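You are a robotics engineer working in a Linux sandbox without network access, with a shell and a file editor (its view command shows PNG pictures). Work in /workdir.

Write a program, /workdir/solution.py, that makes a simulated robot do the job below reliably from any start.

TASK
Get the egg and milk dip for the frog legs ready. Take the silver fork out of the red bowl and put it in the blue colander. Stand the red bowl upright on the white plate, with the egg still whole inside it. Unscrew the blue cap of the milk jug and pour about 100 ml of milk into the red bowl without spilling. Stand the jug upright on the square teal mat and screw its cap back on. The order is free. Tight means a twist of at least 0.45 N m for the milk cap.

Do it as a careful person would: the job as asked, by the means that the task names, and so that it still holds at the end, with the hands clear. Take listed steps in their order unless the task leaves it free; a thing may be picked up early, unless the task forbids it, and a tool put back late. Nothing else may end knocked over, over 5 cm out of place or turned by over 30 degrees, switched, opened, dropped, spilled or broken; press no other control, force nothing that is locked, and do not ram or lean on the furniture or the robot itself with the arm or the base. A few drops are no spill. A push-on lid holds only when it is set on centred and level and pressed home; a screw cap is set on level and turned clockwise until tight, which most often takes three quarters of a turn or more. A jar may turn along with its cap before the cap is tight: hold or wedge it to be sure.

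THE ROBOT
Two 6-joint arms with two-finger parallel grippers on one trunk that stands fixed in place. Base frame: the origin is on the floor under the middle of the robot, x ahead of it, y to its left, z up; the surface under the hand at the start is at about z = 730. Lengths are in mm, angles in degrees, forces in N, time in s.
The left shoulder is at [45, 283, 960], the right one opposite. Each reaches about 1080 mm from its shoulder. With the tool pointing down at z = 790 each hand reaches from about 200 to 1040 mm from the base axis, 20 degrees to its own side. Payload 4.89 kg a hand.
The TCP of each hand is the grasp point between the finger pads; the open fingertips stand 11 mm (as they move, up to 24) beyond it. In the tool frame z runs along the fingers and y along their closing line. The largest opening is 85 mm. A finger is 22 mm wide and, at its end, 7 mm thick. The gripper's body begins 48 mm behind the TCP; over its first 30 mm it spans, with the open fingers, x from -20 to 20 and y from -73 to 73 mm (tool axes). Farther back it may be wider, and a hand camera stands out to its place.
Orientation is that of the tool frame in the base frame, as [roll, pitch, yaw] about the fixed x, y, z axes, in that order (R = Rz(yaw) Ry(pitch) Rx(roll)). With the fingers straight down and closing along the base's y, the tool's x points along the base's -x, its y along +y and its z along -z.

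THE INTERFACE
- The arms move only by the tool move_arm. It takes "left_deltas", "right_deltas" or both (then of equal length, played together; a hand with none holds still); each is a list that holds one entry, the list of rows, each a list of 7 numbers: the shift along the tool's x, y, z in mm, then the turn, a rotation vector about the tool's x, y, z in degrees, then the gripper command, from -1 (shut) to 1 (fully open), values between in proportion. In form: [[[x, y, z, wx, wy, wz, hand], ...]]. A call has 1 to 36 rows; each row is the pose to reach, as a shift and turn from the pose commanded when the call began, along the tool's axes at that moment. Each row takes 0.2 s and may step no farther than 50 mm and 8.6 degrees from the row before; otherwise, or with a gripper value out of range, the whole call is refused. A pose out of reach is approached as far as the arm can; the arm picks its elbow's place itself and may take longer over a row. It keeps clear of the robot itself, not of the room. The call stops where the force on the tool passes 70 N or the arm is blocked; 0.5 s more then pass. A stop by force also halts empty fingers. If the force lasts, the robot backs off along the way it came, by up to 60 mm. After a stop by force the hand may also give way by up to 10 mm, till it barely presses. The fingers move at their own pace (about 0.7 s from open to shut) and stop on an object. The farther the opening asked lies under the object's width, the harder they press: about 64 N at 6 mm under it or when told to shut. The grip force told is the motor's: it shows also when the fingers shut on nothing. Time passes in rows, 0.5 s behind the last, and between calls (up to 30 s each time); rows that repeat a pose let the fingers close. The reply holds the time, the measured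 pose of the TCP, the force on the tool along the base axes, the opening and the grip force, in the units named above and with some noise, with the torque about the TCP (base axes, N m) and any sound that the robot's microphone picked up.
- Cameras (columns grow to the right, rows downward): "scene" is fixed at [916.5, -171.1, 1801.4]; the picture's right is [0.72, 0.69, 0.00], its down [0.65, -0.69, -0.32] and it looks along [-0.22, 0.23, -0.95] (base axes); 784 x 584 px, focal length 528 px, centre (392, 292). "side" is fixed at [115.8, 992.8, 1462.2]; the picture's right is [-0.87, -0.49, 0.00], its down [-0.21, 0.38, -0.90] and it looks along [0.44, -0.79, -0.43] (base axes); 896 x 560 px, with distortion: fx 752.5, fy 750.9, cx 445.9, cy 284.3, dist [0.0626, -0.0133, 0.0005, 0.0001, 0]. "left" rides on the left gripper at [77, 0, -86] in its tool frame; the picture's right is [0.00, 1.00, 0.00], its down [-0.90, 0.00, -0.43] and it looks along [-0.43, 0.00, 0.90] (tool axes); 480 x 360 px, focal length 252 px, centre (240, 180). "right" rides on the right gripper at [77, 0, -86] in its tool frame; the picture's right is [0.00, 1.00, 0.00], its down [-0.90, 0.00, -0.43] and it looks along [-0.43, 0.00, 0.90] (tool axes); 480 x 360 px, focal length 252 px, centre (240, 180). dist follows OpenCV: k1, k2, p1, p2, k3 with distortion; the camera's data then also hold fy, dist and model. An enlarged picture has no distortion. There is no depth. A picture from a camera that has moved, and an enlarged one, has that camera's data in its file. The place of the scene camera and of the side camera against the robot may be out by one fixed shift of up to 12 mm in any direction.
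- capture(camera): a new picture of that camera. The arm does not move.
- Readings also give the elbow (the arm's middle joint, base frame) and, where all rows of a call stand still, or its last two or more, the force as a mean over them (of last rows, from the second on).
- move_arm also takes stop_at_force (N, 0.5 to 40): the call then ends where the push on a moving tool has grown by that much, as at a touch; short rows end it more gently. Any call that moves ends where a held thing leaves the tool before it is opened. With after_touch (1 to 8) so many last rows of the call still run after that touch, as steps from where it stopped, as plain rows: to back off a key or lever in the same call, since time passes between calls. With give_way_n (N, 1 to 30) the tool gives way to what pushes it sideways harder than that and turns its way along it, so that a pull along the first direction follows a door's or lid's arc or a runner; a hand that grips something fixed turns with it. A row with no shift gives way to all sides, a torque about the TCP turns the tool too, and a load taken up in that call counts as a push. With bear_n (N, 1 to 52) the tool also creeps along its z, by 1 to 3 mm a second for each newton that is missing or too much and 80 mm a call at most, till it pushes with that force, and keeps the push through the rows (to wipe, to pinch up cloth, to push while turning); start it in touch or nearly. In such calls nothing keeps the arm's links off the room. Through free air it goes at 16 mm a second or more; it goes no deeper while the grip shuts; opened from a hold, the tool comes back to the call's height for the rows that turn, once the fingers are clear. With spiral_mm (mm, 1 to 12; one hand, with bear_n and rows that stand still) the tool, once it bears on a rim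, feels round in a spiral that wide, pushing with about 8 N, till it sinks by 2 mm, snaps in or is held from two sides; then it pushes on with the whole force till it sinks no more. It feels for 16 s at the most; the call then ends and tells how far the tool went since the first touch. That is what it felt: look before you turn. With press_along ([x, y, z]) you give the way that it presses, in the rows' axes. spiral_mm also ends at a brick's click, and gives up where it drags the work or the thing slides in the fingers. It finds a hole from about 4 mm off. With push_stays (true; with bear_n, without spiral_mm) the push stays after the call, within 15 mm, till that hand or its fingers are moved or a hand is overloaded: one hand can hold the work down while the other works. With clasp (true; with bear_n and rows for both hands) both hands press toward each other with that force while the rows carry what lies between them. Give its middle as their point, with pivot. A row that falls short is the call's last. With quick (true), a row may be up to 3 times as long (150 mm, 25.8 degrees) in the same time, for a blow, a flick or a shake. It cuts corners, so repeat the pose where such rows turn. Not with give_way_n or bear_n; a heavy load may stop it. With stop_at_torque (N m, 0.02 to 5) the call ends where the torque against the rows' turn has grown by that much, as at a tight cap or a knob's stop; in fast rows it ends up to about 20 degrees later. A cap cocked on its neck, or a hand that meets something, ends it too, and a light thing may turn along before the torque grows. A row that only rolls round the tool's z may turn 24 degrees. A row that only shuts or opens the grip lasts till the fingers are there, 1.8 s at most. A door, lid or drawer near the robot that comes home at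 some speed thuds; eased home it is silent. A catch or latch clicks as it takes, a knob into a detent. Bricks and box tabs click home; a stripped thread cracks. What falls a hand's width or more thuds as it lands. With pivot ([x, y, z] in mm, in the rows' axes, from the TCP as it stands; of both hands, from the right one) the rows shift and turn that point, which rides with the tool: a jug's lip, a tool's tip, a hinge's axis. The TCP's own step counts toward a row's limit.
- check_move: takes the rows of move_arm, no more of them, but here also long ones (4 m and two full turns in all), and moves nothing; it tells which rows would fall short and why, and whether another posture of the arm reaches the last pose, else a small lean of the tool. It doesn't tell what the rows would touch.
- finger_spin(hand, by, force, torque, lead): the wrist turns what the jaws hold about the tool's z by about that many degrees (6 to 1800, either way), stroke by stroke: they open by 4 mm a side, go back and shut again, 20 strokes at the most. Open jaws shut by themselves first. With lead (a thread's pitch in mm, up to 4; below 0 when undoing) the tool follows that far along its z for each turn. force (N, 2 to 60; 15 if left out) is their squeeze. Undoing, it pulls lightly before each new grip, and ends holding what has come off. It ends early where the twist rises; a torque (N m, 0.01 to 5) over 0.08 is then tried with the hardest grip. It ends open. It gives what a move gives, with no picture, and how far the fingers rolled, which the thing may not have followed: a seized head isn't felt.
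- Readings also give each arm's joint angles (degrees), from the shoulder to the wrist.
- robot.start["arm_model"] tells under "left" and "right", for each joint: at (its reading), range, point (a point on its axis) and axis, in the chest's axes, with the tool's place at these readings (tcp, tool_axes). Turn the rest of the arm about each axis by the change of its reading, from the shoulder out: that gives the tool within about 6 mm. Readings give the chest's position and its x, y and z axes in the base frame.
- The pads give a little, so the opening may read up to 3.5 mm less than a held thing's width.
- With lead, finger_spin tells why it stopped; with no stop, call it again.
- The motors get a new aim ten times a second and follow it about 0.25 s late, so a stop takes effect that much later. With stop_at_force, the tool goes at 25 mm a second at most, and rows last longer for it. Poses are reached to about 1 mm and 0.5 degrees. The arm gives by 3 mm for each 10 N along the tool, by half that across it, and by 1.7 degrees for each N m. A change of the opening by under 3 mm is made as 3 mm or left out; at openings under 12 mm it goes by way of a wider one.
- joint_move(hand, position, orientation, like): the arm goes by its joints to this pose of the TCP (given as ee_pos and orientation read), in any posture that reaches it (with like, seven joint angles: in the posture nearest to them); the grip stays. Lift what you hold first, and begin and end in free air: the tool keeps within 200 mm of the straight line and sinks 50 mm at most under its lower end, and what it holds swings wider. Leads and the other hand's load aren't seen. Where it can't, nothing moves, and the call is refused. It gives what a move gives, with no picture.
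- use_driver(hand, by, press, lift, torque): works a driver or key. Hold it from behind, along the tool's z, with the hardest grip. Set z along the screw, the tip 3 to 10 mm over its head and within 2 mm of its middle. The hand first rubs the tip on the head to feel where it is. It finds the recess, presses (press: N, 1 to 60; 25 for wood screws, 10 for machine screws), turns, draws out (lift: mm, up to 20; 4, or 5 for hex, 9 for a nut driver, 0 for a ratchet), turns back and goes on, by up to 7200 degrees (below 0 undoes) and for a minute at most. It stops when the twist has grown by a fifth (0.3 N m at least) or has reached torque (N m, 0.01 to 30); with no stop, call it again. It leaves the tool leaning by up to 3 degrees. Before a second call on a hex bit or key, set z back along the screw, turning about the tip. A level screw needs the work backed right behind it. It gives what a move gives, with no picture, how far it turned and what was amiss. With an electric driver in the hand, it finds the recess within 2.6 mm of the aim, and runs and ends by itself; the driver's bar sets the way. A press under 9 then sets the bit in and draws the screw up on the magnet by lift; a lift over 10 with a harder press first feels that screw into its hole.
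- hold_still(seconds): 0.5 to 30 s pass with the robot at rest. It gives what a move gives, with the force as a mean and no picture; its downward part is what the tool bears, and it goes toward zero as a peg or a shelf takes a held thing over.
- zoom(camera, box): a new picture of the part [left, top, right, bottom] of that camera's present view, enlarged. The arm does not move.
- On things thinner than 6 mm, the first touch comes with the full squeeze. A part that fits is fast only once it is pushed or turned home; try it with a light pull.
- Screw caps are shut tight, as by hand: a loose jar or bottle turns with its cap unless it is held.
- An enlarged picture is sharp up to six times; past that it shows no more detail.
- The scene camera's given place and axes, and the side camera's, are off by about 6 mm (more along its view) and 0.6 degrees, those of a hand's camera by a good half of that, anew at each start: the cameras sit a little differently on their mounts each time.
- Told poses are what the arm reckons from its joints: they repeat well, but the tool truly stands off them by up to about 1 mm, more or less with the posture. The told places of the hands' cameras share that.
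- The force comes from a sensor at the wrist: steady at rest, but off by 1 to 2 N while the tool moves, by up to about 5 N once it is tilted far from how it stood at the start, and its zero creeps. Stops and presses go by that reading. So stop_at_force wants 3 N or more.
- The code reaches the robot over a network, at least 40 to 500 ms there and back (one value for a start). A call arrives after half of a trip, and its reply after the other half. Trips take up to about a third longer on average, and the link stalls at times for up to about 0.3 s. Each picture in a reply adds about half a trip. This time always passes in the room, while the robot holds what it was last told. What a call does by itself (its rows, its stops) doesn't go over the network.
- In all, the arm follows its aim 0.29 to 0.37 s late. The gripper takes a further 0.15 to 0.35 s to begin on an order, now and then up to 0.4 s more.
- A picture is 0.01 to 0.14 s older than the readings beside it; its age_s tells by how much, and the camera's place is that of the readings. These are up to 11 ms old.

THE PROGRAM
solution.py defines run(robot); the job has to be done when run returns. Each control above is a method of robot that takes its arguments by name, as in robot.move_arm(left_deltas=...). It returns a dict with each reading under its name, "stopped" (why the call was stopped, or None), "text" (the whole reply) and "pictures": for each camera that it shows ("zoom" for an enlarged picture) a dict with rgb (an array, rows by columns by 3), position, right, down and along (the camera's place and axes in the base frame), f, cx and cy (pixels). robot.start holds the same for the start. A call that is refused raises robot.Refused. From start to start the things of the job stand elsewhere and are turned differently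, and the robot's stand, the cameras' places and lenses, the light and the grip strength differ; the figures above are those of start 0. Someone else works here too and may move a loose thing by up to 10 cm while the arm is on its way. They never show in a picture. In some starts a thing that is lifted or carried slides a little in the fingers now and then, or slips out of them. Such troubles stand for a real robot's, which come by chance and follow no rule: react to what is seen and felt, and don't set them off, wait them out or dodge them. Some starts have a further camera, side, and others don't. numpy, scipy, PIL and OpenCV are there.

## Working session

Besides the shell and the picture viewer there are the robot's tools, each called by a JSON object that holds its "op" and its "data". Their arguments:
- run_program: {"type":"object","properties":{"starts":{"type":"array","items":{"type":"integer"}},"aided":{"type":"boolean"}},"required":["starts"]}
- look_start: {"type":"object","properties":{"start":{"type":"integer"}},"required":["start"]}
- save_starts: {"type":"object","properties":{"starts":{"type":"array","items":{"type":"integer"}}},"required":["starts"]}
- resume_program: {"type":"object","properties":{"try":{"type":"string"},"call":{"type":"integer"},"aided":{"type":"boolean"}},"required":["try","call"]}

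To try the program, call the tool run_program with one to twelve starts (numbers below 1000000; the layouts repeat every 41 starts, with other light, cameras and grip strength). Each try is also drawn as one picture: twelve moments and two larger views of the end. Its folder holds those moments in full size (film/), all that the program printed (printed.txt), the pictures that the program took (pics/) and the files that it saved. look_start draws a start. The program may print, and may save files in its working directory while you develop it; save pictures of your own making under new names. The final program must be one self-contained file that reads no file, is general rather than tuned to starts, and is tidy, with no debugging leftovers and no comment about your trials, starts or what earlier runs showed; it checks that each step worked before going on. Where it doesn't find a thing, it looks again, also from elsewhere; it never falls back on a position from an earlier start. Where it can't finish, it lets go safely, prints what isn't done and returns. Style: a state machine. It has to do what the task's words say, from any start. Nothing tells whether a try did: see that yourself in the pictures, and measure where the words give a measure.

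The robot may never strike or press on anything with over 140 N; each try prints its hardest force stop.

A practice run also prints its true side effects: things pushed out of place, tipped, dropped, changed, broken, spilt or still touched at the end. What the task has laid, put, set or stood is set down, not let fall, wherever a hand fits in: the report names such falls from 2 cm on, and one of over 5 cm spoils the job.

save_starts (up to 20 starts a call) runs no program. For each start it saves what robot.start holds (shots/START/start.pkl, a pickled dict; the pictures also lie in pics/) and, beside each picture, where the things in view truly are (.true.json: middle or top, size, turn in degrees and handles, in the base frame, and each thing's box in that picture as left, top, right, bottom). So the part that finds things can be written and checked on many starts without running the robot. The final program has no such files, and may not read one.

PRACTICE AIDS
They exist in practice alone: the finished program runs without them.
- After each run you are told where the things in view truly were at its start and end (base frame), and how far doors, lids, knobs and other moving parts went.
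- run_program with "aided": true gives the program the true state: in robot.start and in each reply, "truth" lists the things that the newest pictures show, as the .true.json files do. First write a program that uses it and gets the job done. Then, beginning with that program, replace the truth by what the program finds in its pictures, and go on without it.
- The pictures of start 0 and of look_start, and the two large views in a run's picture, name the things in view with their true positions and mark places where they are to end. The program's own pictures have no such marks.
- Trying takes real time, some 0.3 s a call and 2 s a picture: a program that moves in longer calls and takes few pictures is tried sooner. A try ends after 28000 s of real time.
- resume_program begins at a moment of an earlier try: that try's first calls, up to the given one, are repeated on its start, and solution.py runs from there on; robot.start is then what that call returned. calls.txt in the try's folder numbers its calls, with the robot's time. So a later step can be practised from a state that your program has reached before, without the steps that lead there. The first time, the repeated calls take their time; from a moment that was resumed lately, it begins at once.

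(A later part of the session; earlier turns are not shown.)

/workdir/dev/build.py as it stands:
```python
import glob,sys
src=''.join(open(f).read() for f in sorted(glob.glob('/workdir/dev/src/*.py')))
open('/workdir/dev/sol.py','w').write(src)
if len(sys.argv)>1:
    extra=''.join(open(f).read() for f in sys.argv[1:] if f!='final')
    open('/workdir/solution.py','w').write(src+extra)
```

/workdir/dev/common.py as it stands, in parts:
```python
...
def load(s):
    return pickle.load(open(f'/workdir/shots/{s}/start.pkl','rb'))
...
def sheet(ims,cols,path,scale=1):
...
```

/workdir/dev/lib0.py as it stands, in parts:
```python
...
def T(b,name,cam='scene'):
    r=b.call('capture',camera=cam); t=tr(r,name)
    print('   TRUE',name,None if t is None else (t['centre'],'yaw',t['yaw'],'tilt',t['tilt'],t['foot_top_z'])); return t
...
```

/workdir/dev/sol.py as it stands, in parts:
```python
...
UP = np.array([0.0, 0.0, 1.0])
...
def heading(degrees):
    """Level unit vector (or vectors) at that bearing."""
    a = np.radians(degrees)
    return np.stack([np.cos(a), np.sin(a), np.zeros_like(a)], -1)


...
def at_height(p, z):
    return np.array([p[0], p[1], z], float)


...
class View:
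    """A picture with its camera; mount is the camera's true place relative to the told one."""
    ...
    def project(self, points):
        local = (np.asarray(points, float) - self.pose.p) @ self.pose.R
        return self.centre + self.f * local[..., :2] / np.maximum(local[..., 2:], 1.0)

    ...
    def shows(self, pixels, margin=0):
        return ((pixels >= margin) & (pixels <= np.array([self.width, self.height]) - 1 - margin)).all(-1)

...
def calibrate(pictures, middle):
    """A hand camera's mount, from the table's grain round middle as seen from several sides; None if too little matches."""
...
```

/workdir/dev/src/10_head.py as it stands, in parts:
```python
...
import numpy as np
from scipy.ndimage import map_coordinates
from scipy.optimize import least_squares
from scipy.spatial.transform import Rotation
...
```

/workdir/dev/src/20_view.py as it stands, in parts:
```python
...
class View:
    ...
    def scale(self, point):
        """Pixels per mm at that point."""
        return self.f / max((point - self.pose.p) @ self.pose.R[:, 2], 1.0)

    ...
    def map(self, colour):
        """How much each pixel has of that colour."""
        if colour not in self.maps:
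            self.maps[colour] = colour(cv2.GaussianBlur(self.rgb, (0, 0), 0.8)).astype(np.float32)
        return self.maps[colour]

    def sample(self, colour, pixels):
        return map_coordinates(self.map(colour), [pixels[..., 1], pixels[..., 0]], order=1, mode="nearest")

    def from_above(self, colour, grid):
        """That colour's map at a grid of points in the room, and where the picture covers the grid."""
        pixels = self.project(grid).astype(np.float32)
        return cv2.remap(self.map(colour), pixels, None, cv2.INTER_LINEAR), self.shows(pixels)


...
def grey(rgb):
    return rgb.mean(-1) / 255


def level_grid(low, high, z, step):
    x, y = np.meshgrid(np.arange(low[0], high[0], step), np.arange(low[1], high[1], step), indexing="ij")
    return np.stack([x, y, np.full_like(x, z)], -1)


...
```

```bash
cd /workdir/dev; cat src/20_view.py; cat src/30_shapes.py; cat t4.py; cat common.py
```

```text
# ---------------------------------------------------------------- pictures

class View:
    """A picture with its camera; mount is the camera's true place relative to the told one."""

    def __init__(self, picture, mount=None):
        self.picture = picture
        self.rgb = np.asarray(picture["rgb"], np.float32)
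        self.height, self.width = self.rgb.shape[:2]
        self.f = float(picture["f"])
        self.centre = np.array([picture["cx"], picture["cy"]], float) - 0.5
        u, _, vt = np.linalg.svd(np.column_stack([picture["right"], picture["down"], picture["along"]]))
        self.pose = Pose(np.array(picture["position"], float), u @ vt)
        if mount is not None:
            self.pose = self.pose @ mount
        self.maps = {}

    def project(self, points):
        local = (np.asarray(points, float) - self.pose.p) @ self.pose.R
        return self.centre + self.f * local[..., :2] / np.maximum(local[..., 2:], 1.0)

    def on_plane(self, pixels, z):
        """Where the rays through these pixels meet the level plane at height z."""
        xy = (np.asarray(pixels, float) - self.centre) / self.f
        rays = np.concatenate([xy, np.ones_like(xy[..., :1])], -1) @ self.pose.R.T
        return self.pose.p + rays * (z - self.pose.p[2]) / np.minimum(rays[..., 2:], -1e-6)

    def scale(self, point):
        """Pixels per mm at that point."""
        return self.f / max((point - self.pose.p) @ self.pose.R[:, 2], 1.0)

    def shows(self, pixels, margin=0):
        return ((pixels >= margin) & (pixels <= np.array([self.width, self.height]) - 1 - margin)).all(-1)

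    def map(self, colour):
        """How much each pixel has of that colour."""
        if colour not in self.maps:
            self.maps[colour] = colour(cv2.GaussianBlur(self.rgb, (0, 0), 0.8)).astype(np.float32)
        return self.maps[colour]

    def sample(self, colour, pixels):
        return map_coordinates(self.map(colour), [pixels[..., 1], pixels[..., 0]], order=1, mode="nearest")

    def from_above(self, colour, grid):
        """That colour's map at a grid of points in the room, and where the picture covers the grid."""
        pixels = self.project(grid).astype(np.float32)
        return cv2.remap(self.map(colour), pixels, None, cv2.INTER_LINEAR), self.shows(pixels)


def shares(rgb):
    return np.moveaxis(rgb / (rgb.sum(-1, keepdims=True) + 25), -1, 0)


def red(rgb):
    r, g, b = shares(rgb)
    return np.clip((r - np.maximum(g, b) - 0.1) / 0.45, 0, 1)


def blue(rgb):
    r, _, b = shares(rgb)
    return np.clip((b - r - 0.02) / 0.22, 0, 1)


def deep_blue(rgb):
    _, g, b = shares(rgb)
    return np.clip((b - g - 0.06) / 0.3, 0, 1)


def teal(rgb):
    r, g, b = shares(rgb)
    return np.clip((g - np.maximum(r, b - 0.06) - 0.01) / 0.12, 0, 1)


def white(rgb):
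    least = rgb.min(-1)
    return np.clip((least / max(np.percentile(least, 99), 1) - 0.4) / 0.5, 0, 1)


def grey(rgb):
    return rgb.mean(-1) / 255


def level_grid(low, high, z, step):
    x, y = np.meshgrid(np.arange(low[0], high[0], step), np.arange(low[1], high[1], step), indexing="ij")
    return np.stack([x, y, np.full_like(x, z)], -1)


def mount_pose(values):
    return Pose(np.array(values[:3]), Rotation.from_rotvec(values[3:6], degrees=True).as_matrix())


def calibrate(pictures, middle):
    """A hand camera's mount, from the table's grain round middle as seen from several sides; None if too little matches."""
    views = [View(p) for p in pictures]
    grid = level_grid(middle - 260, middle + 260, TABLE, 1.5)
    tops, covered = [], []
    for view in views:
        top, seen = view.from_above(grey, grid)
        top = top - cv2.GaussianBlur(top, (0, 0), 6)
        tops.append(np.clip(128 + 700 * top, 0, 255).astype(np.uint8))
        seen &= view.project(grid)[..., 1] < 0.56 * view.height
        covered.append(cv2.erode(seen.astype(np.uint8), np.ones((21, 21)), borderValue=0))

    def pixels(view, cells):
        return view.project(grid[0, 0] + 1.5 * np.column_stack([cells[:, 1], cells[:, 0], np.zeros(len(cells))]))

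    pairs = []
    for i in range(len(views)):
        for j in range(i):
            a = cv2.goodFeaturesToTrack(tops[i], 150, 0.01, 10, mask=covered[i] & covered[j], blockSize=9)
            if a is None:
                continue
            b, _, _ = cv2.calcOpticalFlowPyrLK(tops[i], tops[j], a, None, winSize=(25, 25), maxLevel=2)
            again, _, _ = cv2.calcOpticalFlowPyrLK(tops[j], tops[i], b, None, winSize=(25, 25), maxLevel=2)
            good = (np.linalg.norm(again - a, axis=-1) < 0.3)[:, 0] & (np.linalg.norm(b - a, axis=-1) < 18)[:, 0]
            pairs.append((i, j, pixels(views[i], a[good, 0]), pixels(views[j], b[good, 0])))

    def misfit(values):
        for view, told in zip(views, told_poses):
            view.pose = told @ mount_pose(values)
        z = TABLE + values[6]
        return np.concatenate([np.zeros((0, 3))] + [views[i].on_plane(a, z) - views[j].on_plane(b, z)
                                                    for i, j, a, b in pairs])[:, :2]

    told_poses = [view.pose for view in views]
    spread = np.array([3.5, 3.5, 3.5, 0.35, 0.35, 0.35, 0.7])
    values = np.zeros(7)
    for reach in (8.0, 4.0, 2.0, 1.2, 0.8, 0.8):
        weight = 1 / (1 + (np.linalg.norm(misfit(values), axis=1, keepdims=True) / reach) ** 2) / 4
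        values = least_squares(lambda v: np.append(misfit(v) * weight, v / spread), values).x
    if np.sum(np.linalg.norm(misfit(values), axis=1) < 1.0) < 50:
        return None
    return mount_pose(values)


# ---------------------------------------------------------------- finding things by their outline

@dataclass(frozen=True)
class Shape:
    """A round thing as rings (radius, height over its foot), widest first; or a flat square (half its side, height)."""
    name: str
    colour: object
    rings: tuple
    square: bool = False

    def outline(self, view, foot, yaw=0.0):
        """Points of the outline in this view, relative to the foot, and their outward normals in the picture."""
        if self.square:
            half, z = self.rings[0]
            out = np.repeat(heading(yaw + 90.0 * np.arange(4)), 20, axis=0)
            side = np.cross(UP, out)
            points = half * (out + side * np.tile(np.linspace(-0.85, 0.85, 20), 4)[:, None]) + z * UP
        else:
            circle = heading(np.arange(0.0, 360.0, 3.0))
            points = np.concatenate([r * circle + z * UP for r, z in self.rings])
            hull = cv2.convexHull(view.project(foot + points).astype(np.float32), returnPoints=False)[:, 0]
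            points = points[hull]
            side = np.cross(UP, circle[hull % len(circle)])
        pixels = view.project(foot + points)
        along = view.project(foot + points + 0.1 * side) - pixels
        normals = along[:, ::-1] * [1, -1] / (np.linalg.norm(along, axis=1, keepdims=True) + 1e-9)
        return points, normals * np.sign(np.sum(normals * (pixels - pixels.mean(0)), 1))[:, None]


BOWL = Shape("red bowl", red, ((68.3, 75.5), (68.3, 70.0), (58.5, 14.0), (53.0, 1.0)))
COLANDER = Shape("blue colander", blue, ((115.5, 94.0), (112.0, 99.0), (115.0, 89.0), (76.0, 22.0), (56.0, 3.0)))
PLATE = Shape("white plate", white, ((99.3, 23.5),))
MAT = Shape("teal mat", teal, ((62.5, 3.0),), square=True)
CAP = Shape("blue cap", deep_blue, ((21.5, 14.5), (21.5, 0.0)))


@dataclass
class Sighting:
    foot: np.ndarray
    yaw: float
    score: float


def edges(view, colour, pixels, normals, reach):
    """Along each normal, within reach: how far out the colour falls off most steeply, and by how much."""
    step = max(0.5, reach / 24)
    offsets = np.arange(-reach - 4 * step, reach + 4.5 * step, step)
    profile = view.sample(colour, pixels[:, None] + normals[:, None] * offsets[:, None])
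    fall = profile[:, :-6] - profile[:, 6:]
    best = 1 + np.argmax(fall[:, 1:-1] * (1 - 0.3 * (offsets[4:-4] / reach) ** 2), axis=1)
    a, b, c = (fall[np.arange(len(pixels)), best + k] for k in (-1, 0, 1))
    fine = np.clip((c - a) / np.maximum(2 * (2 * b - a - c), 1e-6), -1, 1)
    return offsets[best + 3] + fine * step, np.maximum(b, 0) * view.shows(pixels, 2)


def fit(view, shape, foot, yaw=0.0, reach=12.0, free_height=False):
    """Pulls the shape's outline onto the edges in the picture, from up to reach mm away."""
    foot = np.array(foot, float)
    for share in (1.0, 0.6, 0.35, 0.2, 0.1, 0.1):
        points, normals = shape.outline(view, foot, yaw)
        pixels = view.project(foot + points)
        span = max(2.5, reach * share * view.scale(foot + points[0]))
        offset, strength = edges(view, shape.colour, pixels, normals, span)
        ways = [np.eye(3)[0], np.eye(3)[1], UP * free_height, np.cross(UP, points) * shape.square * math.radians(1)]
        slopes = np.column_stack([np.sum((view.project(foot + points + way) - pixels) * normals, 1) for way in ways])
        step = np.zeros(4)
        for _ in range(5):
            weight = np.minimum(strength, 0.4) / (1 + ((offset - slopes @ step) / (0.25 * span)) ** 2)
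            step = np.linalg.solve(slopes.T @ (slopes * weight[:, None]) + 1e-3 * np.eye(4), slopes.T @ (offset * weight))
        foot, yaw = foot + np.clip(step[:3], -3 * reach, 3 * reach), yaw + step[3]
    near = np.abs(offset - slopes @ step) < max(0.9, 0.9 * view.scale(foot))
    inside = view.sample(shape.colour, pixels - normals * max(2.0, 2.5 * view.scale(foot)))
    return Sighting(foot, yaw, float(np.mean(near * np.minimum(strength / 0.2, 1) * np.minimum(inside / 0.5, 1))))


def find(view, shape, heights, near=None, within=170.0, free_height=False):
    """The best match of the shape with its foot at one of these heights, round near or over the whole table."""
    radius, top = shape.rings[0]
    step = radius / 14
    low, high = ((150, -750), (1200, 750)) if near is None else (near[:2] - within - radius, near[:2] + within + radius)
    x, y = np.mgrid[-22:23, -22:23] * step
    peaks = []
    for z in heights:
        grid = level_grid(low, high, z + top, step)
        colour, seen = view.from_above(shape.colour, grid)
        for yaw in (np.arange(0.0, 90.0, 15.0) if shape.square else [0.0]):
            c, s, _ = heading(yaw)
            size = (np.maximum(abs(c * x + s * y), abs(c * y - s * x)) if shape.square else np.hypot(x, y)) / radius
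            inner, outer = (size > 0.72) & (size < 0.98), (size > 1.02) & (size < 1.2)
            match = cv2.filter2D(colour * seen, -1, inner / inner.sum() - outer / outer.sum(), borderType=cv2.BORDER_CONSTANT)
            tips = np.argwhere((match == cv2.dilate(match, np.ones((15, 15)))) & (match > 0.12))
            peaks += [(match[i, j], grid[i, j] - top * UP, yaw) for i, j in tips]
    peaks.sort(key=lambda peak: -peak[0])
    found = [fit(view, shape, foot, yaw, max(0.2 * radius, 6), free_height) for _, foot, yaw in peaks[:6]]
    found = [s for s in found if min(heights) - 40 < s.foot[2] < max(heights) + 40]
    return max(found, key=lambda s: s.score, default=Sighting(np.zeros(3), 0.0, 0.0))

from sol import *
import pickle,time
from common import sheet
def draw(v,shape,s):
    im=v.rgb.astype(np.uint8).copy(); pts,_=shape.outline(v,s.foot,s.yaw)
    for u in v.project(s.foot+pts): cv2.circle(im,(int(round(u[0]*8)),int(round(u[1]*8))),8,(0,255,0),-1,cv2.LINE_AA,3)
    return im
if __name__=='__main__':
  ims=[]
  for s in (0,5,9):
    out,tr=pickle.load(open(f'../runs/012_start{s}/views.pkl','rb')); T={t['name']:t for t in tr}
    M={h:calibrate([p for t,hh,p,_ in out if t=='cal' and hh==h],np.array([480.,y,730])) for h,y in(('left',250),('right',-250))}
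    for tag,h,p,_ in out:
        if tag=='cal': continue
        sh,name,z={'bowl':(BOWL,'red bowl',823),'jug':(CAP,'milk jug',966),'col':(COLANDER,'colander',730),'plate':(PLATE,'dinner plate',730)}[tag]
        v=View(p,M[h]); tp=at_height(T[name]['centre'],z)
        a=find(v,sh,[z],tp); b=fit(v,sh,a.foot,free_height=True)
        print(s,tag,(a.foot-tp).round(1),round(a.score,2),(b.foot-tp).round(1),round(b.score,2))
        if s==5: ims.append(draw(v,sh,a))
  sheet(ims[:8],4,'../v/a.png')
import pickle, json, numpy as np, cv2, os
def load(s):
    return pickle.load(open(f'/workdir/shots/{s}/start.pkl','rb'))
def truth(s):
    T={}
    for c in ['scene','left','right','side']:
        p=f'/workdir/shots/{s}/pics/000_{c}.true.json'
        if os.path.exists(p):
            for t in json.load(open(p))['things']:
                T.setdefault(t['name'],t)
    return T
def sheet(ims,cols,path,scale=1):
    h=max(i.shape[0] for i in ims); w=max(i.shape[1] for i in ims)
    rows=(len(ims)+cols-1)//cols
    S=np.zeros((rows*h,cols*w,3),np.uint8)
    for k,i in enumerate(ims):
        S[k//cols*h:k//cols*h+i.shape[0],k%cols*w:k%cols*w+i.shape[1]]=i
    if scale!=1: S=cv2.resize(S,None,fx=scale,fy=scale,interpolation=cv2.INTER_AREA if scale<1 else cv2.INTER_CUBIC)
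    cv2.imwrite(path,S[:,:,::-1])
```

```bash
cd /workdir/dev; cat lib0.py; cat e7.py; cat e5.py
```

```text
import math, pickle
import numpy as np, cv2
from scipy.spatial.transform import Rotation as Rot
UP=np.array([0,0,1.0])
def unit(v):
    v=np.asarray(v,float); return v/np.linalg.norm(v)
def heading(deg): return np.array([math.cos(math.radians(deg)),math.sin(math.radians(deg)),0.0])
def turn(axis,deg): return Rot.from_rotvec(unit(axis)*math.radians(deg)).as_matrix()
DOWN=np.diag([-1.0,1,-1])
def tool(yaw,pitch=90.0,roll=0.0):
    """fingers point along heading yaw, pitch degrees below level; camera under/behind at roll 0"""
    return turn(UP,yaw)@turn([0,1,0],pitch-90)@DOWN@turn(UP,roll)
SIDE={'left':1,'right':-1}
def ik(hand,p,R):
    s=SIDE[hand]; z=R[:,2]; W=p-242*z-np.array([60,420*s,960.])
    rho=math.hypot(W[0],W[1])
    if rho<140: return None
    psi=math.atan2(W[1],W[0])+s*math.asin(134/rho)
    u=np.array([math.cos(psi),math.sin(psi),0]); v=np.array([-u[1],u[0],0])
    d=math.asin(np.clip(s*z@v,-1,1)); a=math.atan2(-z@u,-z[2])
    d5=math.cos(a)*u-math.sin(a)*UP
    w1=W-100*d5; x,h=w1@u,w1[2]; L=math.hypot(x,h)
    c=(L*L-425**2-392**2)/(2*425*392)
    if abs(c)>1: return None
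    q3=math.acos(c); q2=math.atan2(x,h)-math.atan2(392*math.sin(q3),425+392*math.cos(q3))
    q6=-s*math.atan2(R[:,0]@np.cross(z,-d5),R[:,0]@-d5)
    return np.degrees([-s*psi,q2,q3,q2+q3-a,math.pi/2+d,q6])
class Bot:
    def __init__(s,robot):
        s.r=robot; s.now=dict(robot.start); s.grip={'left':1.0,'right':1.0}
    def call(s,name,**k):
        r=getattr(s.r,name)(**k)
        if 'time' in r: s.now=r
        return r
    def pose(s,h):
        return np.array(s.now[h+'_ee_pos'],float),Rot.from_euler('xyz',s.now[h+'_orientation'],degrees=True).as_matrix()
    def force(s,h): return np.array(s.now.get(h+'_mean force',s.now[h+'_ft_force']))
    def rows(s,h,poses):
        p0,R0=s.pose(h)
        return [[*map(float,R0.T@(p-p0)),*map(float,Rot.from_matrix(R0.T@R).as_rotvec(degrees=True)),s.grip[h]] for p,R in poses]
    def line(s,a,b,step=40,ang=7,ease=True):
        (p0,R0),(p1,R1)=a,b
        w=Rot.from_matrix(R0.T@R1).as_rotvec()
        k=1.5 if ease else 1
        n=max(1,int(math.ceil(k*max(np.linalg.norm(p1-p0)/step,np.degrees(np.linalg.norm(w))/ang))))
        t=np.arange(1,n+1)/n
        if ease: t=t*t*(3-2*t)
        return [(p0+(p1-p0)*x,R0@Rot.from_rotvec(w*x).as_matrix()) for x in t]
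    def follow(s,h,poses,**k):
        r=None
        for i in range(0,len(poses),36):
            r=s.call('move_arm',**{h+'_deltas':[s.rows(h,poses[i:i+36])]},**k)
            if r['stopped']: print('STOP',h,r['stopped']); break
        return r
    def go(s,h,p=None,R=None,step=40,ang=7,ease=True,**k):
        a=s.pose(h); b=(a[0] if p is None else np.array(p,float),a[1] if R is None else R)
        return s.follow(h,s.line(a,b,step,ang,ease),**k)
    def setgrip(s,h,w,n=1):
        s.grip[h]=float(np.clip(w/42.5-1,-1,1))
        return s.call('move_arm',**{h+'_deltas':[[[0,0,0,0,0,0,s.grip[h]]]*n]})
    def show(s,h,tag=''):
        n=s.now; print(tag,'t',n['time'],h,n[h+'_ee_pos'],n[h+'_orientation'],'F',s.force(h),'M',n[h+'_moment'],'w',n[h+'_grip_width'],n[h+'_gripper_force'],'q',n[h+'_joint angles'],n['stopped'] or '',n.get('sound',''))
    def look(s,cam): return s.call('capture',camera=cam)['pictures'][cam]
    def zoomat(s,cam,pt,half):
        pic=s.look(cam) if cam in('left','right') else s.r.start['pictures'][cam]
        u,v=project(pic,pt); H,W=pic['rgb'].shape[:2]; d=(np.array(pt)-pic['position'])@pic['along']; r=pic['f']*half/d
        box=[int(max(0,u-r*W/H)),int(max(0,v-r)),int(min(W,u+r*W/H)),int(min(H,v+r))]
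        return s.call('zoom',camera=cam,box=box)['pictures']['zoom']
def project(pic,P):
    d=np.asarray(P,float)-pic['position']; z=d@pic['along']
    return np.stack([pic['cx']+pic['f']*(d@pic['right'])/z,pic['cy']+pic['f']*(d@pic['down'])/z],-1)
CAM_P=np.array([77,0,-86.]); CAM_A=unit([-0.43,0,0.903])
def cam_pose(target,yaw,pitch,dist,roll=0):
    """tool pose whose camera looks at target along heading yaw, pitch below level"""
    R=turn(UP,yaw)@turn([0,1,0],pitch-90)@DOWN@turn(UP,roll)@turn([0,1,0],25.46)
    a=R@CAM_A
    return np.array(target,float)-dist*a-R@CAM_P,R
def tr(r,name):
    for t in r.get('truth',[]):
        if t['name']==name: return t
def frame(z,y):
    z=unit(z); y=unit(y-(y@z)*z); return np.column_stack([np.cross(y,z),y,z])
def T(b,name,cam='scene'):
    r=b.call('capture',camera=cam); t=tr(r,name)
    print('   TRUE',name,None if t is None else (t['centre'],'yaw',t['yaw'],'tilt',t['tilt'],t['foot_top_z'])); return t
def extra(r):
    e=[l for l in r['text'].split('\n') if not l.startswith(('left_','right_','chest','time','left j','right j'))]
    if e: print('   >>',e)
def aim(target,yaw,pitch,dist,roll=0,off=18):
    """target seen off degrees above the picture's middle"""
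    L=turn(UP,yaw)@turn([0,1,0],pitch-90)@DOWN@turn(UP,roll)
    R=L@turn([0,1,0],25.46-off)
    return np.array(target,float)-dist*L[:,2]-R@CAM_P,R
def zbox(pic,pt,half):
    u,v=project(pic,pt); H,W=pic['rgb'].shape[:2]; d=(np.array(pt)-pic['position'])@pic['along']; r=pic['f']*half/d
    return [int(max(0,u-r*W/H)),int(max(0,v-r)),int(min(W,u+r*W/H)),int(min(H,v+r))]
def run(robot):
    b=Bot(robot); S=robot.start; out=[]
    def both(pl,pr):
        a=b.line(b.pose('left'),pl); c=b.line(b.pose('right'),pr); n=max(len(a),len(c)); a+=[a[-1]]*(n-len(a)); c+=[c[-1]]*(n-len(c))
        for i in range(0,n,36): b.call('move_arm',left_deltas=[b.rows('left',a[i:i+36])],right_deltas=[b.rows('right',c[i:i+36])])
    def snap(h,tag,pt=None,half=0):
        p=b.look(h); 
        if pt is not None: p=b.call('zoom',camera=h,box=zbox(p,pt,half))['pictures']['zoom']
        out.append((tag,h,p,b.pose(h)))
    for yaw,pitch,d in[(-75,80,400),(0,60,420),(75,80,400),(0,88,330)]:
        both(aim([480,250,730],yaw,pitch,d,off=15),aim([480,-250,730],yaw,pitch,d,off=15)); snap('left','cal'); snap('right','cal')
    B=np.array(tr(S,'red bowl')['centre']); C=np.array(tr(S,'colander')['centre']); J=np.array(tr(S,'milk jug')['centre']); P=np.array(tr(S,'dinner plate')['centre'])
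    for pitch,d in[(65,300),(35,330)]:
        b.go('right',*aim(B,0,pitch,d)); snap('right','bowl',B,90)
    b.go('right',[400,-400,1150],DOWN)
    for yaw,pitch,d in[(-10,62,300),(-45,62,300),(20,62,300)]:
        b.go('left',*aim(J+UP*90,yaw,pitch,d)); snap('left','jug',J+UP*90,90)
    for pitch,d in[(60,380),(25,420)]:
        b.go('left',*aim(C,-25,pitch,d)); snap('left','col',C,130)
    b.go('left',[450,350,1150],DOWN)
    for pitch,d in[(80,330),(40,330)]:
        b.go('right',*aim(P,60,pitch,d)); snap('right','plate',P,110)
    pickle.dump((out,S['truth']),open('views.pkl','wb'))
def run(robot):
    b=Bot(robot); b.grip={'left':-1,'right':-1}
    B=np.array([459,-265,813.]); A=np.array([576,97,734.]); 
    p0,R0=np.array([559.5,47.4,921.3]),tool(69,40); yaw0=69
    lip=A+heading(yaw0)*18+UP*248; lipT=R0.T@(lip-p0); 
    def at(L,yaw,t):
        R=tool(yaw,40+t); return L-R@lipT,R
    b.go('left',[500,350,1150],DOWN)
    h='right'; L=B-heading(90)*20+UP*50
    b.go(h,*at(L+UP*260,90,30),step=20,ang=3)
    b.go(h,*at(lip+UP*120,69,0),step=20,ang=3)
    b.go(h,*at(lip+UP*15,69,0),step=20,ang=3)
    b.go(h,*at(lip-UP*8,69,0),step=2,ease=False,stop_at_force=8); b.show(h); t=T(b,'milk jug')
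    h='left'; R=tool(60,90)
    C=np.array([*t['centre'][:2],1001.])
    b.go(h,C+UP*80,R); b.look(h); b.go(h,C+UP*5,R,step=15); b.look(h); T(b,'milk cap')
    r=b.go(h,C-UP*12,R,step=1,ease=False,stop_at_force=5); b.show(h); extra(r); T(b,'milk cap')
    for i in range(3):
        r=b.call('finger_spin',hand=h,by=540,force=40,lead=3.5,torque=0.7); extra(r)
        b.show(h,'spin'); b.show('right'); T(b,'milk cap','side')
        if r['stopped']: break
    b.setgrip(h,0,3); b.show(h,'grip')
    p,R=b.pose(h)
    r=b.go(h,p,R@turn(UP,20),ang=1,ease=False,stop_at_torque=0.55); b.show(h); b.show('right'); extra(r);T(b,'milk cap','side')
    b.setgrip(h,70,3); b.setgrip('right',45,3)
    p,R=b.pose('right'); b.go('right',p-R[:,2]*100); b.go('right',[400,-400,1100],DOWN)
    b.go(h,R=tool(0,90)); b.setgrip(h,0,3); p,R=b.pose(h)
    b.go(h,p+UP*90,step=15); b.go(h,[575,605,p[2]+90],step=25); b.go(h,[575,605,p[2]+35],step=25)
    b.go(h,[575,605,p[2]],step=2,ease=False,stop_at_force=4); b.show(h); b.setgrip(h,70,3); b.go(h,b.pose(h)[0]+UP*60); b.call('hold_still',seconds=2)
    b.look(h); b.zoomat(h,[500,620,750],60); b.zoomat('scene',[500,620,750],60)
```

```bash
cd /workdir/dev; python3 build.py; cat > t5.py <<'E'
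from sol import *
import pickle
from common import sheet
ims=[]
for s in (0,5,9):
    out,tr=pickle.load(open(f'../runs/012_start{s}/views.pkl','rb'))
    for tag,h,p,_ in out:
        if tag in('bowl','col'): ims.append(np.asarray(p['rgb']))
sheet(ims,4,'../v/a.png')
E
python3 t5.py
```

```text
(no output)
```

View /workdir/v/a.png

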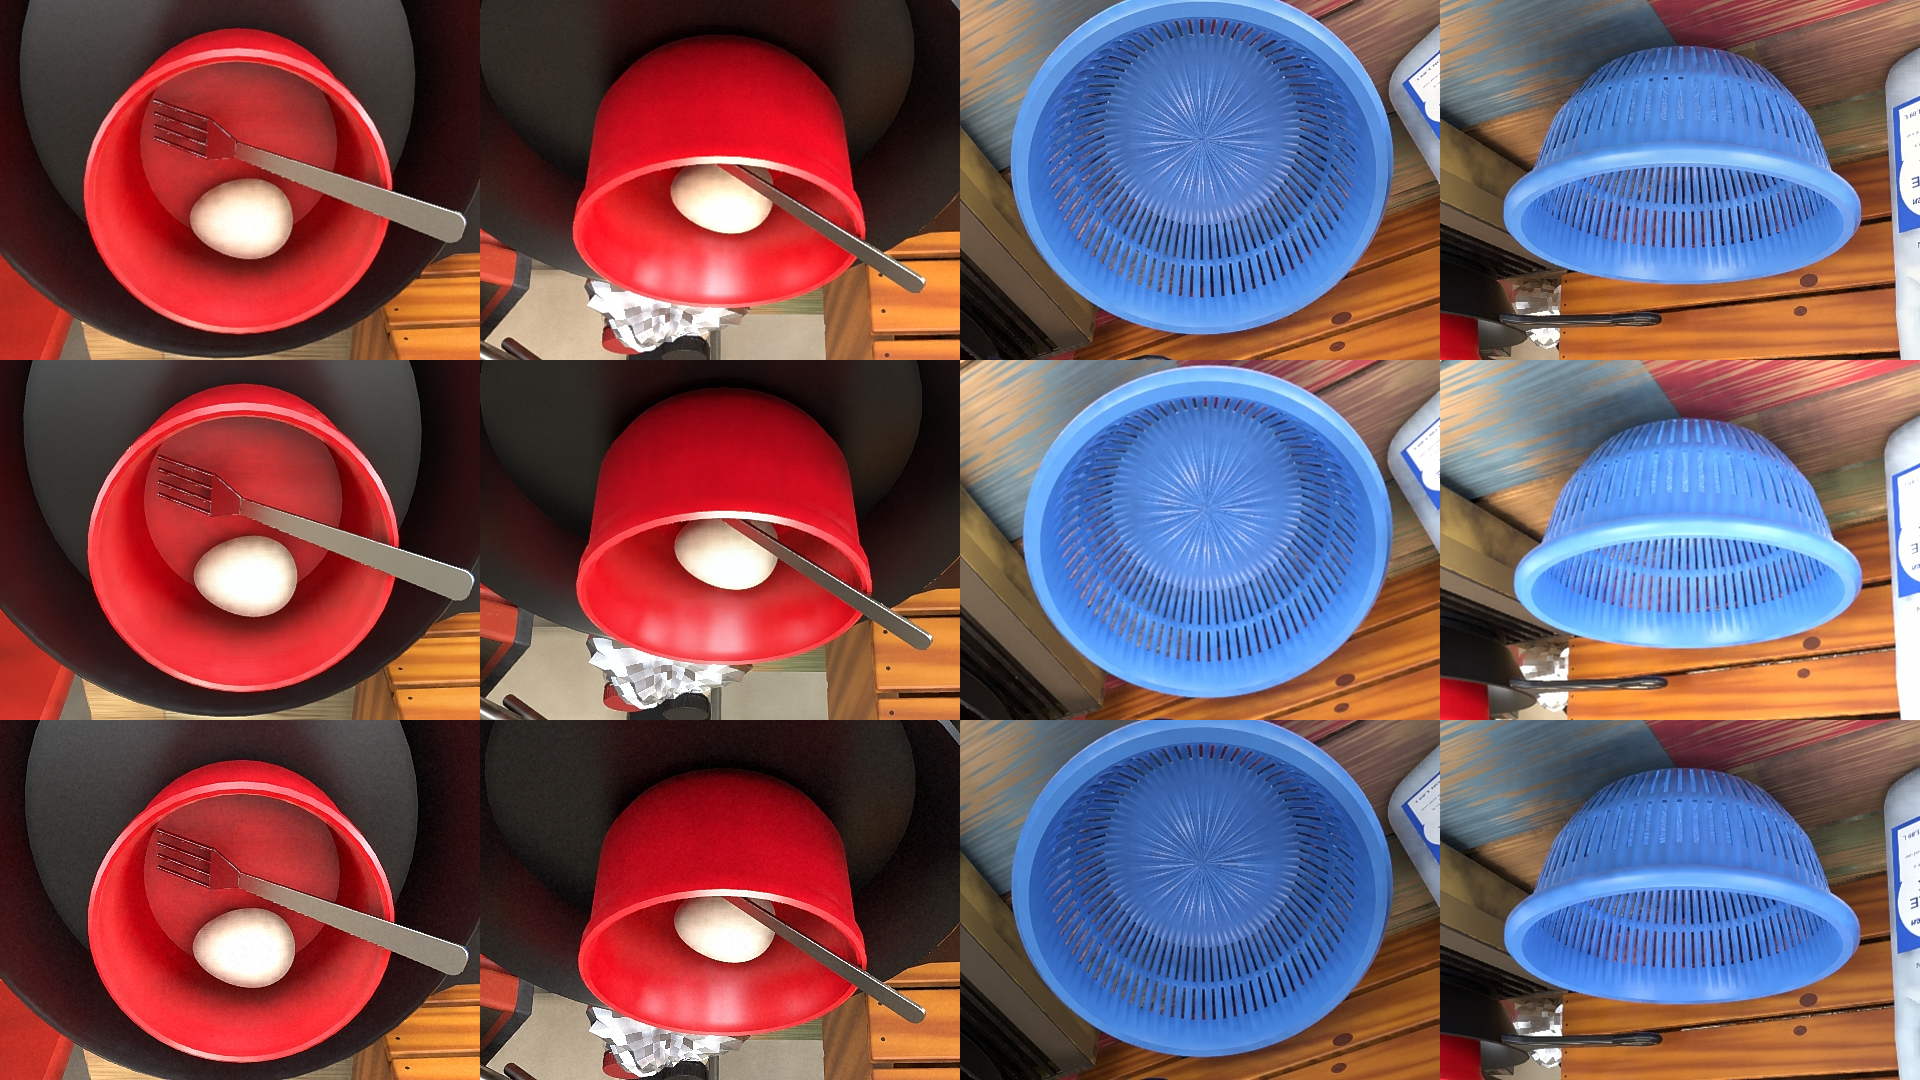

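```bash
cd /workdir/dev; cat > t5.py <<'E'
from sol import *
import pickle
from common import sheet
from scipy.ndimage import binary_fill_holes,label
for s in (0,5,9):
    out,tr=pickle.load(open(f'../runs/012_start{s}/views.pkl','rb')); T={t['name']:t for t in tr}
    M={h:calibrate([p for t,hh,p,_ in out if t=='cal' and hh==h],np.array([480.,y,730])) for h,y in(('left',250),('right',-250))}
    print(T['red bowl']['centre'],T['red bowl']['size'],T['colander']['centre'],T['colander']['size'],T['colander']['yaw'],T['red bowl']['yaw'])
    for tag,h,p,_ in out:
        if tag not in('bowl','col'): continue
        v=View(p,M[h]); name,z,H={'bowl':('red bowl',823,78),'col':('colander',730,102)}[tag]
        c=at_height(T[name]['centre'],z)
        rgb=v.rgb
        m=(rgb[...,0]-rgb[...,1]>35)&(rgb[...,0]>1.4*rgb[...,2])&(rgb[...,1]<rgb[...,2]+12) if tag=='bowl' else (rgb[...,2]-rgb[...,0]>50)
        m=cv2.morphologyEx(m.astype(np.uint8),cv2.MORPH_CLOSE,np.ones((5,5)))
        l,n=label(m); m=binary_fill_holes(l==np.argmax(np.bincount(l.ravel())[1:])+1)
        prof=[]
        for hh in np.arange(0,H,H/17):
            best=0
            for r in np.arange(30,125,.5):
                u=v.project(c+hh*UP+r*heading(np.arange(0,360,4.)))
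                ok=v.shows(u); ins=m[np.round(u[ok,1]).astype(int),np.round(u[ok,0]).astype(int)]
                if ins.mean()>0.9: best=r
            prof.append(f'{hh:.0f}:{best}')
        print(s,tag,M[h] is not None,' '.join(prof))
E
python3 t5.py
```

```text
[857.0, -220.0, 861.0] [138.0, 135.0, 77.0] [820.0, 91.0, 780.0] [234.0, 228.0, 100.0] -90.0 -90.0
0 bowl False 0:59.5 5:60.5 9:61.0 14:62.0 18:62.5 23:63.5 28:64.5 32:64.5 37:65.0 41:65.5 46:66.0 50:67.0 55:67.0 60:67.5 64:68.0 69:68.0 73:68.5
0 bowl False 0:51.5 5:55.5 9:59.0 14:61.0 18:62.5 23:63.5 28:64.0 32:64.5 37:65.0 41:65.0 46:65.5 50:66.0 55:66.5 60:67.5 64:68.0 69:68.5 73:69.0
0 col True 0:116.5 6:115.0 12:116.0 18:116.5 24:115.5 30:116.0 36:117.0 42:116.5 48:117.0 54:117.5 60:118.0 66:118.5 72:119.5 78:120.0 84:120.5 90:121.0 96:119.0
0 col True 0:64.5 6:73.0 12:78.5 18:83.5 24:87.5 30:91.5 36:94.5 42:97.0 48:98.5 54:100.5 60:102.5 66:105.0 72:108.5 78:112.5 84:117.0 90:120.0 96:121.0
[857.0, -270.0, 861.0] [138.0, 135.0, 77.0] [820.0, 41.0, 780.0] [234.0, 228.0, 100.0] -90.0 -90.0
5 bowl True 0:60.0 5:61.0 9:61.5 14:62.5 18:63.5 23:64.0 28:65.0 32:65.0 37:65.5 41:66.5 46:66.5 50:67.0 55:67.5 60:68.0 64:68.5 69:69.0 73:69.5
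5 bowl True 0:41.5 5:0 9:0 14:0 18:0 23:0 28:64.0 32:64.5 37:64.5 41:65.0 46:65.5 50:66.0 55:67.0 60:68.0 64:69.0 69:69.5 73:69.5
5 col True 0:96.5 6:98.0 12:99.5 18:101.0 24:102.5 30:104.0 36:105.5 42:107.0 48:108.0 54:109.5 60:111.0 66:112.5 72:113.5 78:115.0 84:116.0 90:117.0 96:116.5
5 col True 0:62.5 6:70.0 12:77.0 18:81.5 24:85.5 30:89.0 36:92.5 42:94.5 48:97.0 54:99.0 60:101.0 66:103.0 72:106.5 78:109.5 84:113.5 90:117.0 96:118.0
[907.0, -270.0, 861.0] [138.0, 135.0, 77.0] [870.0, 41.0, 780.0] [234.0, 228.0, 100.0] -90.0 -90.0
9 bowl True 0:57.5 5:58.5 9:59.5 14:60.5 18:61.0 23:62.0 28:62.5 32:63.0 37:64.0 41:64.5 46:64.5 50:65.5 55:65.5 60:66.0 64:67.0 69:67.0 73:67.5
9 bowl True 0:49.0 5:53.0 9:57.0 14:60.5 18:61.5 23:62.5 28:63.0 32:64.0 37:63.5 41:63.5 46:64.5 50:65.0 55:65.5 60:66.0 64:67.5 69:68.0 73:68.5
9 col True 0:112.5 6:113.0 12:112.5 18:113.0 24:113.5 30:113.0 36:114.5 42:114.5 48:114.5 54:115.5 60:117.0 66:117.0 72:118.0 78:118.5 84:119.5 90:120.0 96:120.0
9 col True 0:64.0 6:71.5 12:78.0 18:83.0 24:87.0 30:91.0 36:94.5 42:96.5 48:98.5 54:100.5 60:102.5 66:104.5 72:107.5 78:111.0 84:115.5 90:119.0 96:120.5
```

```bash
cd /workdir/dev; python3 - <<'E'
import re
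s=open('src/20_view.py').read()
s=s.replace('''    def sample(self, colour, pixels):
        return map_coordinates(self.map(colour), [pixels[..., 1], pixels[..., 0]], order=1, mode="nearest")
''','''    def sample(self, colour, pixels):
        flat = np.clip(pixels, -9, 9999).astype(np.float32).reshape(-1, pixels.shape[-2], 2)
        values = cv2.remap(self.map(colour), flat, None, cv2.INTER_LINEAR, borderMode=cv2.BORDER_REPLICATE)
        return values.reshape(pixels.shape[:-1] + values.shape[2:])
''')
s=s.replace('''def grey(rgb):
    return rgb.mean(-1) / 255
''','''def grey(rgb):
    return rgb.mean(-1) / 255


def plain(rgb):
    return rgb / 255
''')
open('src/20_view.py','w').write(s)
s=open('src/10_head.py').read()
s=s.replace("from scipy.ndimage import map_coordinates\n","")
open('src/10_head.py','w').write(s)
E
cat > src/30_shapes.py <<'E'


# ---------------------------------------------------------------- finding things by their outline

@dataclass(frozen=True)
class Shape:
    """A round thing as rings (radius, height over its foot) from the top down; or a flat square (half its side, height)."""
    name: str
    colour: object
    rings: tuple
    square: bool = False

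    def outline(self, view, foot, yaw=0.0):
        """Points of the outline in this view, relative to the foot, and their outward normals in the picture."""
        if self.square:
            half, z = self.rings[0]
            out = np.repeat(heading(yaw + 90.0 * np.arange(4)), 20, axis=0)
            side = np.cross(UP, out)
            points = half * (out + side * np.tile(np.linspace(-0.85, 0.85, 20), 4)[:, None]) + z * UP
        else:
            circle = heading(np.arange(0.0, 360.0, 1.5))
            between = np.arange(0, len(self.rings) - 0.9, 0.25)
            rings = zip(*(np.interp(between, range(len(self.rings)), values) for values in zip(*self.rings)))
            points = np.concatenate([r * circle + z * UP for r, z in rings])
            spokes = view.project(foot + points)
            spokes -= spokes.mean(0)
            sector = np.floor(np.arctan2(spokes[:, 1], spokes[:, 0]) * 45 / math.pi)
            order = np.lexsort((np.linalg.norm(spokes, axis=1), sector))
            outermost = order[np.append(np.diff(sector[order]) > 0, True)]
            points, side = points[outermost], np.cross(UP, circle[outermost % len(circle)])
        pixels = view.project(foot + points)
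        along = view.project(foot + points + 0.1 * side) - pixels
        normals = along[:, ::-1] * [1, -1] / (np.linalg.norm(along, axis=1, keepdims=True) + 1e-9)
        return points, normals * np.sign(np.sum(normals * (pixels - pixels.mean(0)), 1))[:, None]


BOWL = Shape("red bowl", red, ((68.0, 76.0), (67.7, 66.0), (65.5, 62.0), (60.0, 15.0), (52.0, 3.0)))
COLANDER = Shape("blue colander", blue, ((114.0, 98.0), (117.0, 90.0), (101.0, 85.0), (93.0, 42.0), (80.0, 20.0), (60.0, 2.0)))
PLATE = Shape("white plate", white, ((99.6, 23.5),))
MAT = Shape("teal mat", teal, ((62.5, 3.0),), square=True)
CAP = Shape("blue cap", deep_blue, ((21.5, 14.5), (21.5, 0.0)))


@dataclass
class Sighting:
    foot: np.ndarray
    yaw: float
    score: float


def edges(view, colour, pixels, normals, reach):
    """Along each normal, within reach: where the colour falls off (or the plain picture changes) most, and by how much."""
    step = max(0.4, reach / 24)
    offsets = np.arange(-reach - 4 * step, reach + 4.5 * step, step)
    profile = view.sample(colour, pixels[:, None] + normals[:, None] * offsets[:, None])
    fall = profile[:, :-6] - profile[:, 6:]
    if colour is plain:
        fall = 1.5 * np.linalg.norm(fall, axis=-1)
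    best = 1 + np.argmax(fall[:, 1:-1] * (1 - 0.3 * (offsets[4:-4] / reach) ** 2), axis=1)
    a, b, c = (fall[np.arange(len(pixels)), best + k] for k in (-1, 0, 1))
    fine = np.clip((c - a) / np.maximum(2 * (2 * b - a - c), 1e-6), -1, 1)
    return offsets[best + 3] + fine * step, np.maximum(b, 0) * view.shows(pixels, 2)


def fit(view, shape, foot, yaw=0.0, reach=12.0, free_height=False):
    """Pulls the shape's outline onto the edges in the picture, from up to reach mm away."""
    foot = np.array(foot, float)
    for share, colour in ((1.0, shape.colour), (0.6, shape.colour), (0.3, shape.colour), (0.15, plain), (0.1, plain)):
        points, normals = shape.outline(view, foot, yaw)
        pixels = view.project(foot + points)
        span = max(2.5, reach * share * view.scale(foot + points[0]))
        offset, strength = edges(view, colour, pixels, normals, span)
        ways = [np.eye(3)[0], np.eye(3)[1], UP * free_height, np.cross(UP, points) * shape.square * math.radians(1)]
        slopes = np.column_stack([np.sum((view.project(foot + points + way) - pixels) * normals, 1) for way in ways])
        step = np.zeros(4)
        for _ in range(5):
            weight = np.minimum(strength, 0.4) / (1 + ((offset - slopes @ step) / (0.3 * span)) ** 2)
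            step = np.linalg.solve(slopes.T @ (slopes * weight[:, None]) + 1e-3 * np.eye(4), slopes.T @ (offset * weight))
        foot, yaw = foot + np.clip(step[:3], -3 * reach, 3 * reach), yaw + step[3]
    near = np.abs(offset - slopes @ step) < max(1.0, 0.02 * shape.rings[0][0] * view.scale(foot))
    inside = view.sample(shape.colour, pixels - normals * max(2.0, 3.0 * view.scale(foot)))
    return Sighting(foot, yaw, float(np.mean(near * np.minimum(strength / 0.15, 1) * np.minimum(inside / 0.4, 1))))


def find(view, shape, heights, near=None, within=170.0, free_height=False):
    """The best match of the shape with its foot at one of these heights, round near or over the whole table."""
    radius, top = shape.rings[0]
    step = radius / 14
    low, high = ((150, -750), (1200, 750)) if near is None else (near[:2] - within - radius, near[:2] + within + radius)
    x, y = np.mgrid[-22:23, -22:23] * step
    peaks = []
    for z in heights:
        grid = level_grid(low, high, z + top, step)
        colour, seen = view.from_above(shape.colour, grid)
        for yaw in (np.arange(0.0, 90.0, 15.0) if shape.square else [0.0]):
            c, s, _ = heading(yaw)
            size = (np.maximum(abs(c * x + s * y), abs(c * y - s * x)) if shape.square else np.hypot(x, y)) / radius
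            inner, outer = (size > 0.72) & (size < 0.98), (size > 1.02) & (size < 1.2)
            match = cv2.filter2D(colour * seen, -1, inner / inner.sum() - outer / outer.sum(), borderType=cv2.BORDER_CONSTANT)
            tips = np.argwhere((match == cv2.dilate(match, np.ones((15, 15)))) & (match > 0.12))
            peaks += [(match[i, j], grid[i, j] - top * UP, yaw) for i, j in tips]
    peaks.sort(key=lambda peak: -peak[0])
    found = [fit(view, shape, foot, yaw, max(0.2 * radius, 6), free_height) for _, foot, yaw in peaks[:6]]
    found = [s for s in found if min(heights) - 40 < s.foot[2] < max(heights) + 40]
    return max(found, key=lambda s: s.score, default=Sighting(np.zeros(3), 0.0, 0.0))
E
python3 build.py; python3 t4.py
```

```text
0 bowl [-1.  -1.2  0. ] 0.7 [-2.3 -1.   2.3] 0.83
0 bowl [-3.1 -1.   0. ] 0.9 [-4.9 -0.9  2.1] 0.93
0 jug [-2.3 -0.2  0. ] 0.64 [-4.2 -0.   3.8] 0.93
0 jug [-2.   0.6  0. ] 0.69 [-3.4  1.9  3.5] 0.99
0 jug [-2.6 -1.2  0. ] 0.82 [-4.1 -1.7  2.9] 0.96
0 col [-5.   2.4  0. ] 0.54 [-6.8  2.4 11.8] 0.86
0 col [-9.   3.5  0. ] 0.62 [-16.3   7.3   8.5] 1.0
0 plate [ 1. -1.  0.] 0.83 [ 0.9 -1.1  0.5] 0.83
0 plate [ 1.3 -0.8  0. ] 1.0 [ 1.2 -0.9  0.3] 1.0
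5 bowl [-1.9 -0.5  0. ] 0.54 [-2.5 -0.3  3.2] 0.8
5 bowl [-5.  -0.4  0. ] 0.84 [-7.1 -0.1  2.5] 0.92
5 jug [-0.1  1.   0. ] 0.67 [ 1.8  0.8 -3.7] 0.91
5 jug [0.1 1.2 0. ] 0.68 [ 1.5 -0.3 -4. ] 1.0
5 jug [-0.1  0.8  0. ] 0.58 [ 2.2  1.6 -4.9] 0.96
5 col [-0.6  2.   0. ] 0.71 [-1.5  2.3  4.3] 1.0
5 col [-3.9  3.6  0. ] 0.62 [-8.1  5.2  4.7] 1.0
5 plate [-0.5 -0.1  0. ] 0.83 [-0.6 -0.6  2.3] 0.83
5 plate [ 0.2 -0.2  0. ] 0.99 [-0.9 -1.3  2. ] 1.0
9 bowl [ 0.4 -1.   0. ] 0.83 [-0.8 -0.8  2.8] 0.77
9 bowl [-1.1 -1.   0. ] 0.81 [-3.5 -0.9  2.7] 0.95
9 jug [0.  0.5 0. ] 0.51 [-2.1  0.9  4. ] 0.94
9 jug [0.2 0.6 0. ] 0.66 [-1.3  2.1  3.8] 1.0
9 jug [0.2 0.1 0. ] 0.79 [-1.4 -0.5  3.2] 0.97
9 col [-2.9  3.5  0. ] 0.54 [-5.1  3.4 11.7] 0.88
9 col [-7.1  4.   0. ] 0.6 [-15.9   7.9   8.8] 1.0
9 plate [ 1.4 -0.   0. ] 0.88 [ 1.4 -0.  -0.2] 0.88
9 plate [1.7 0.7 0. ] 1.0 [1.5 0.3 0.5] 1.0
```

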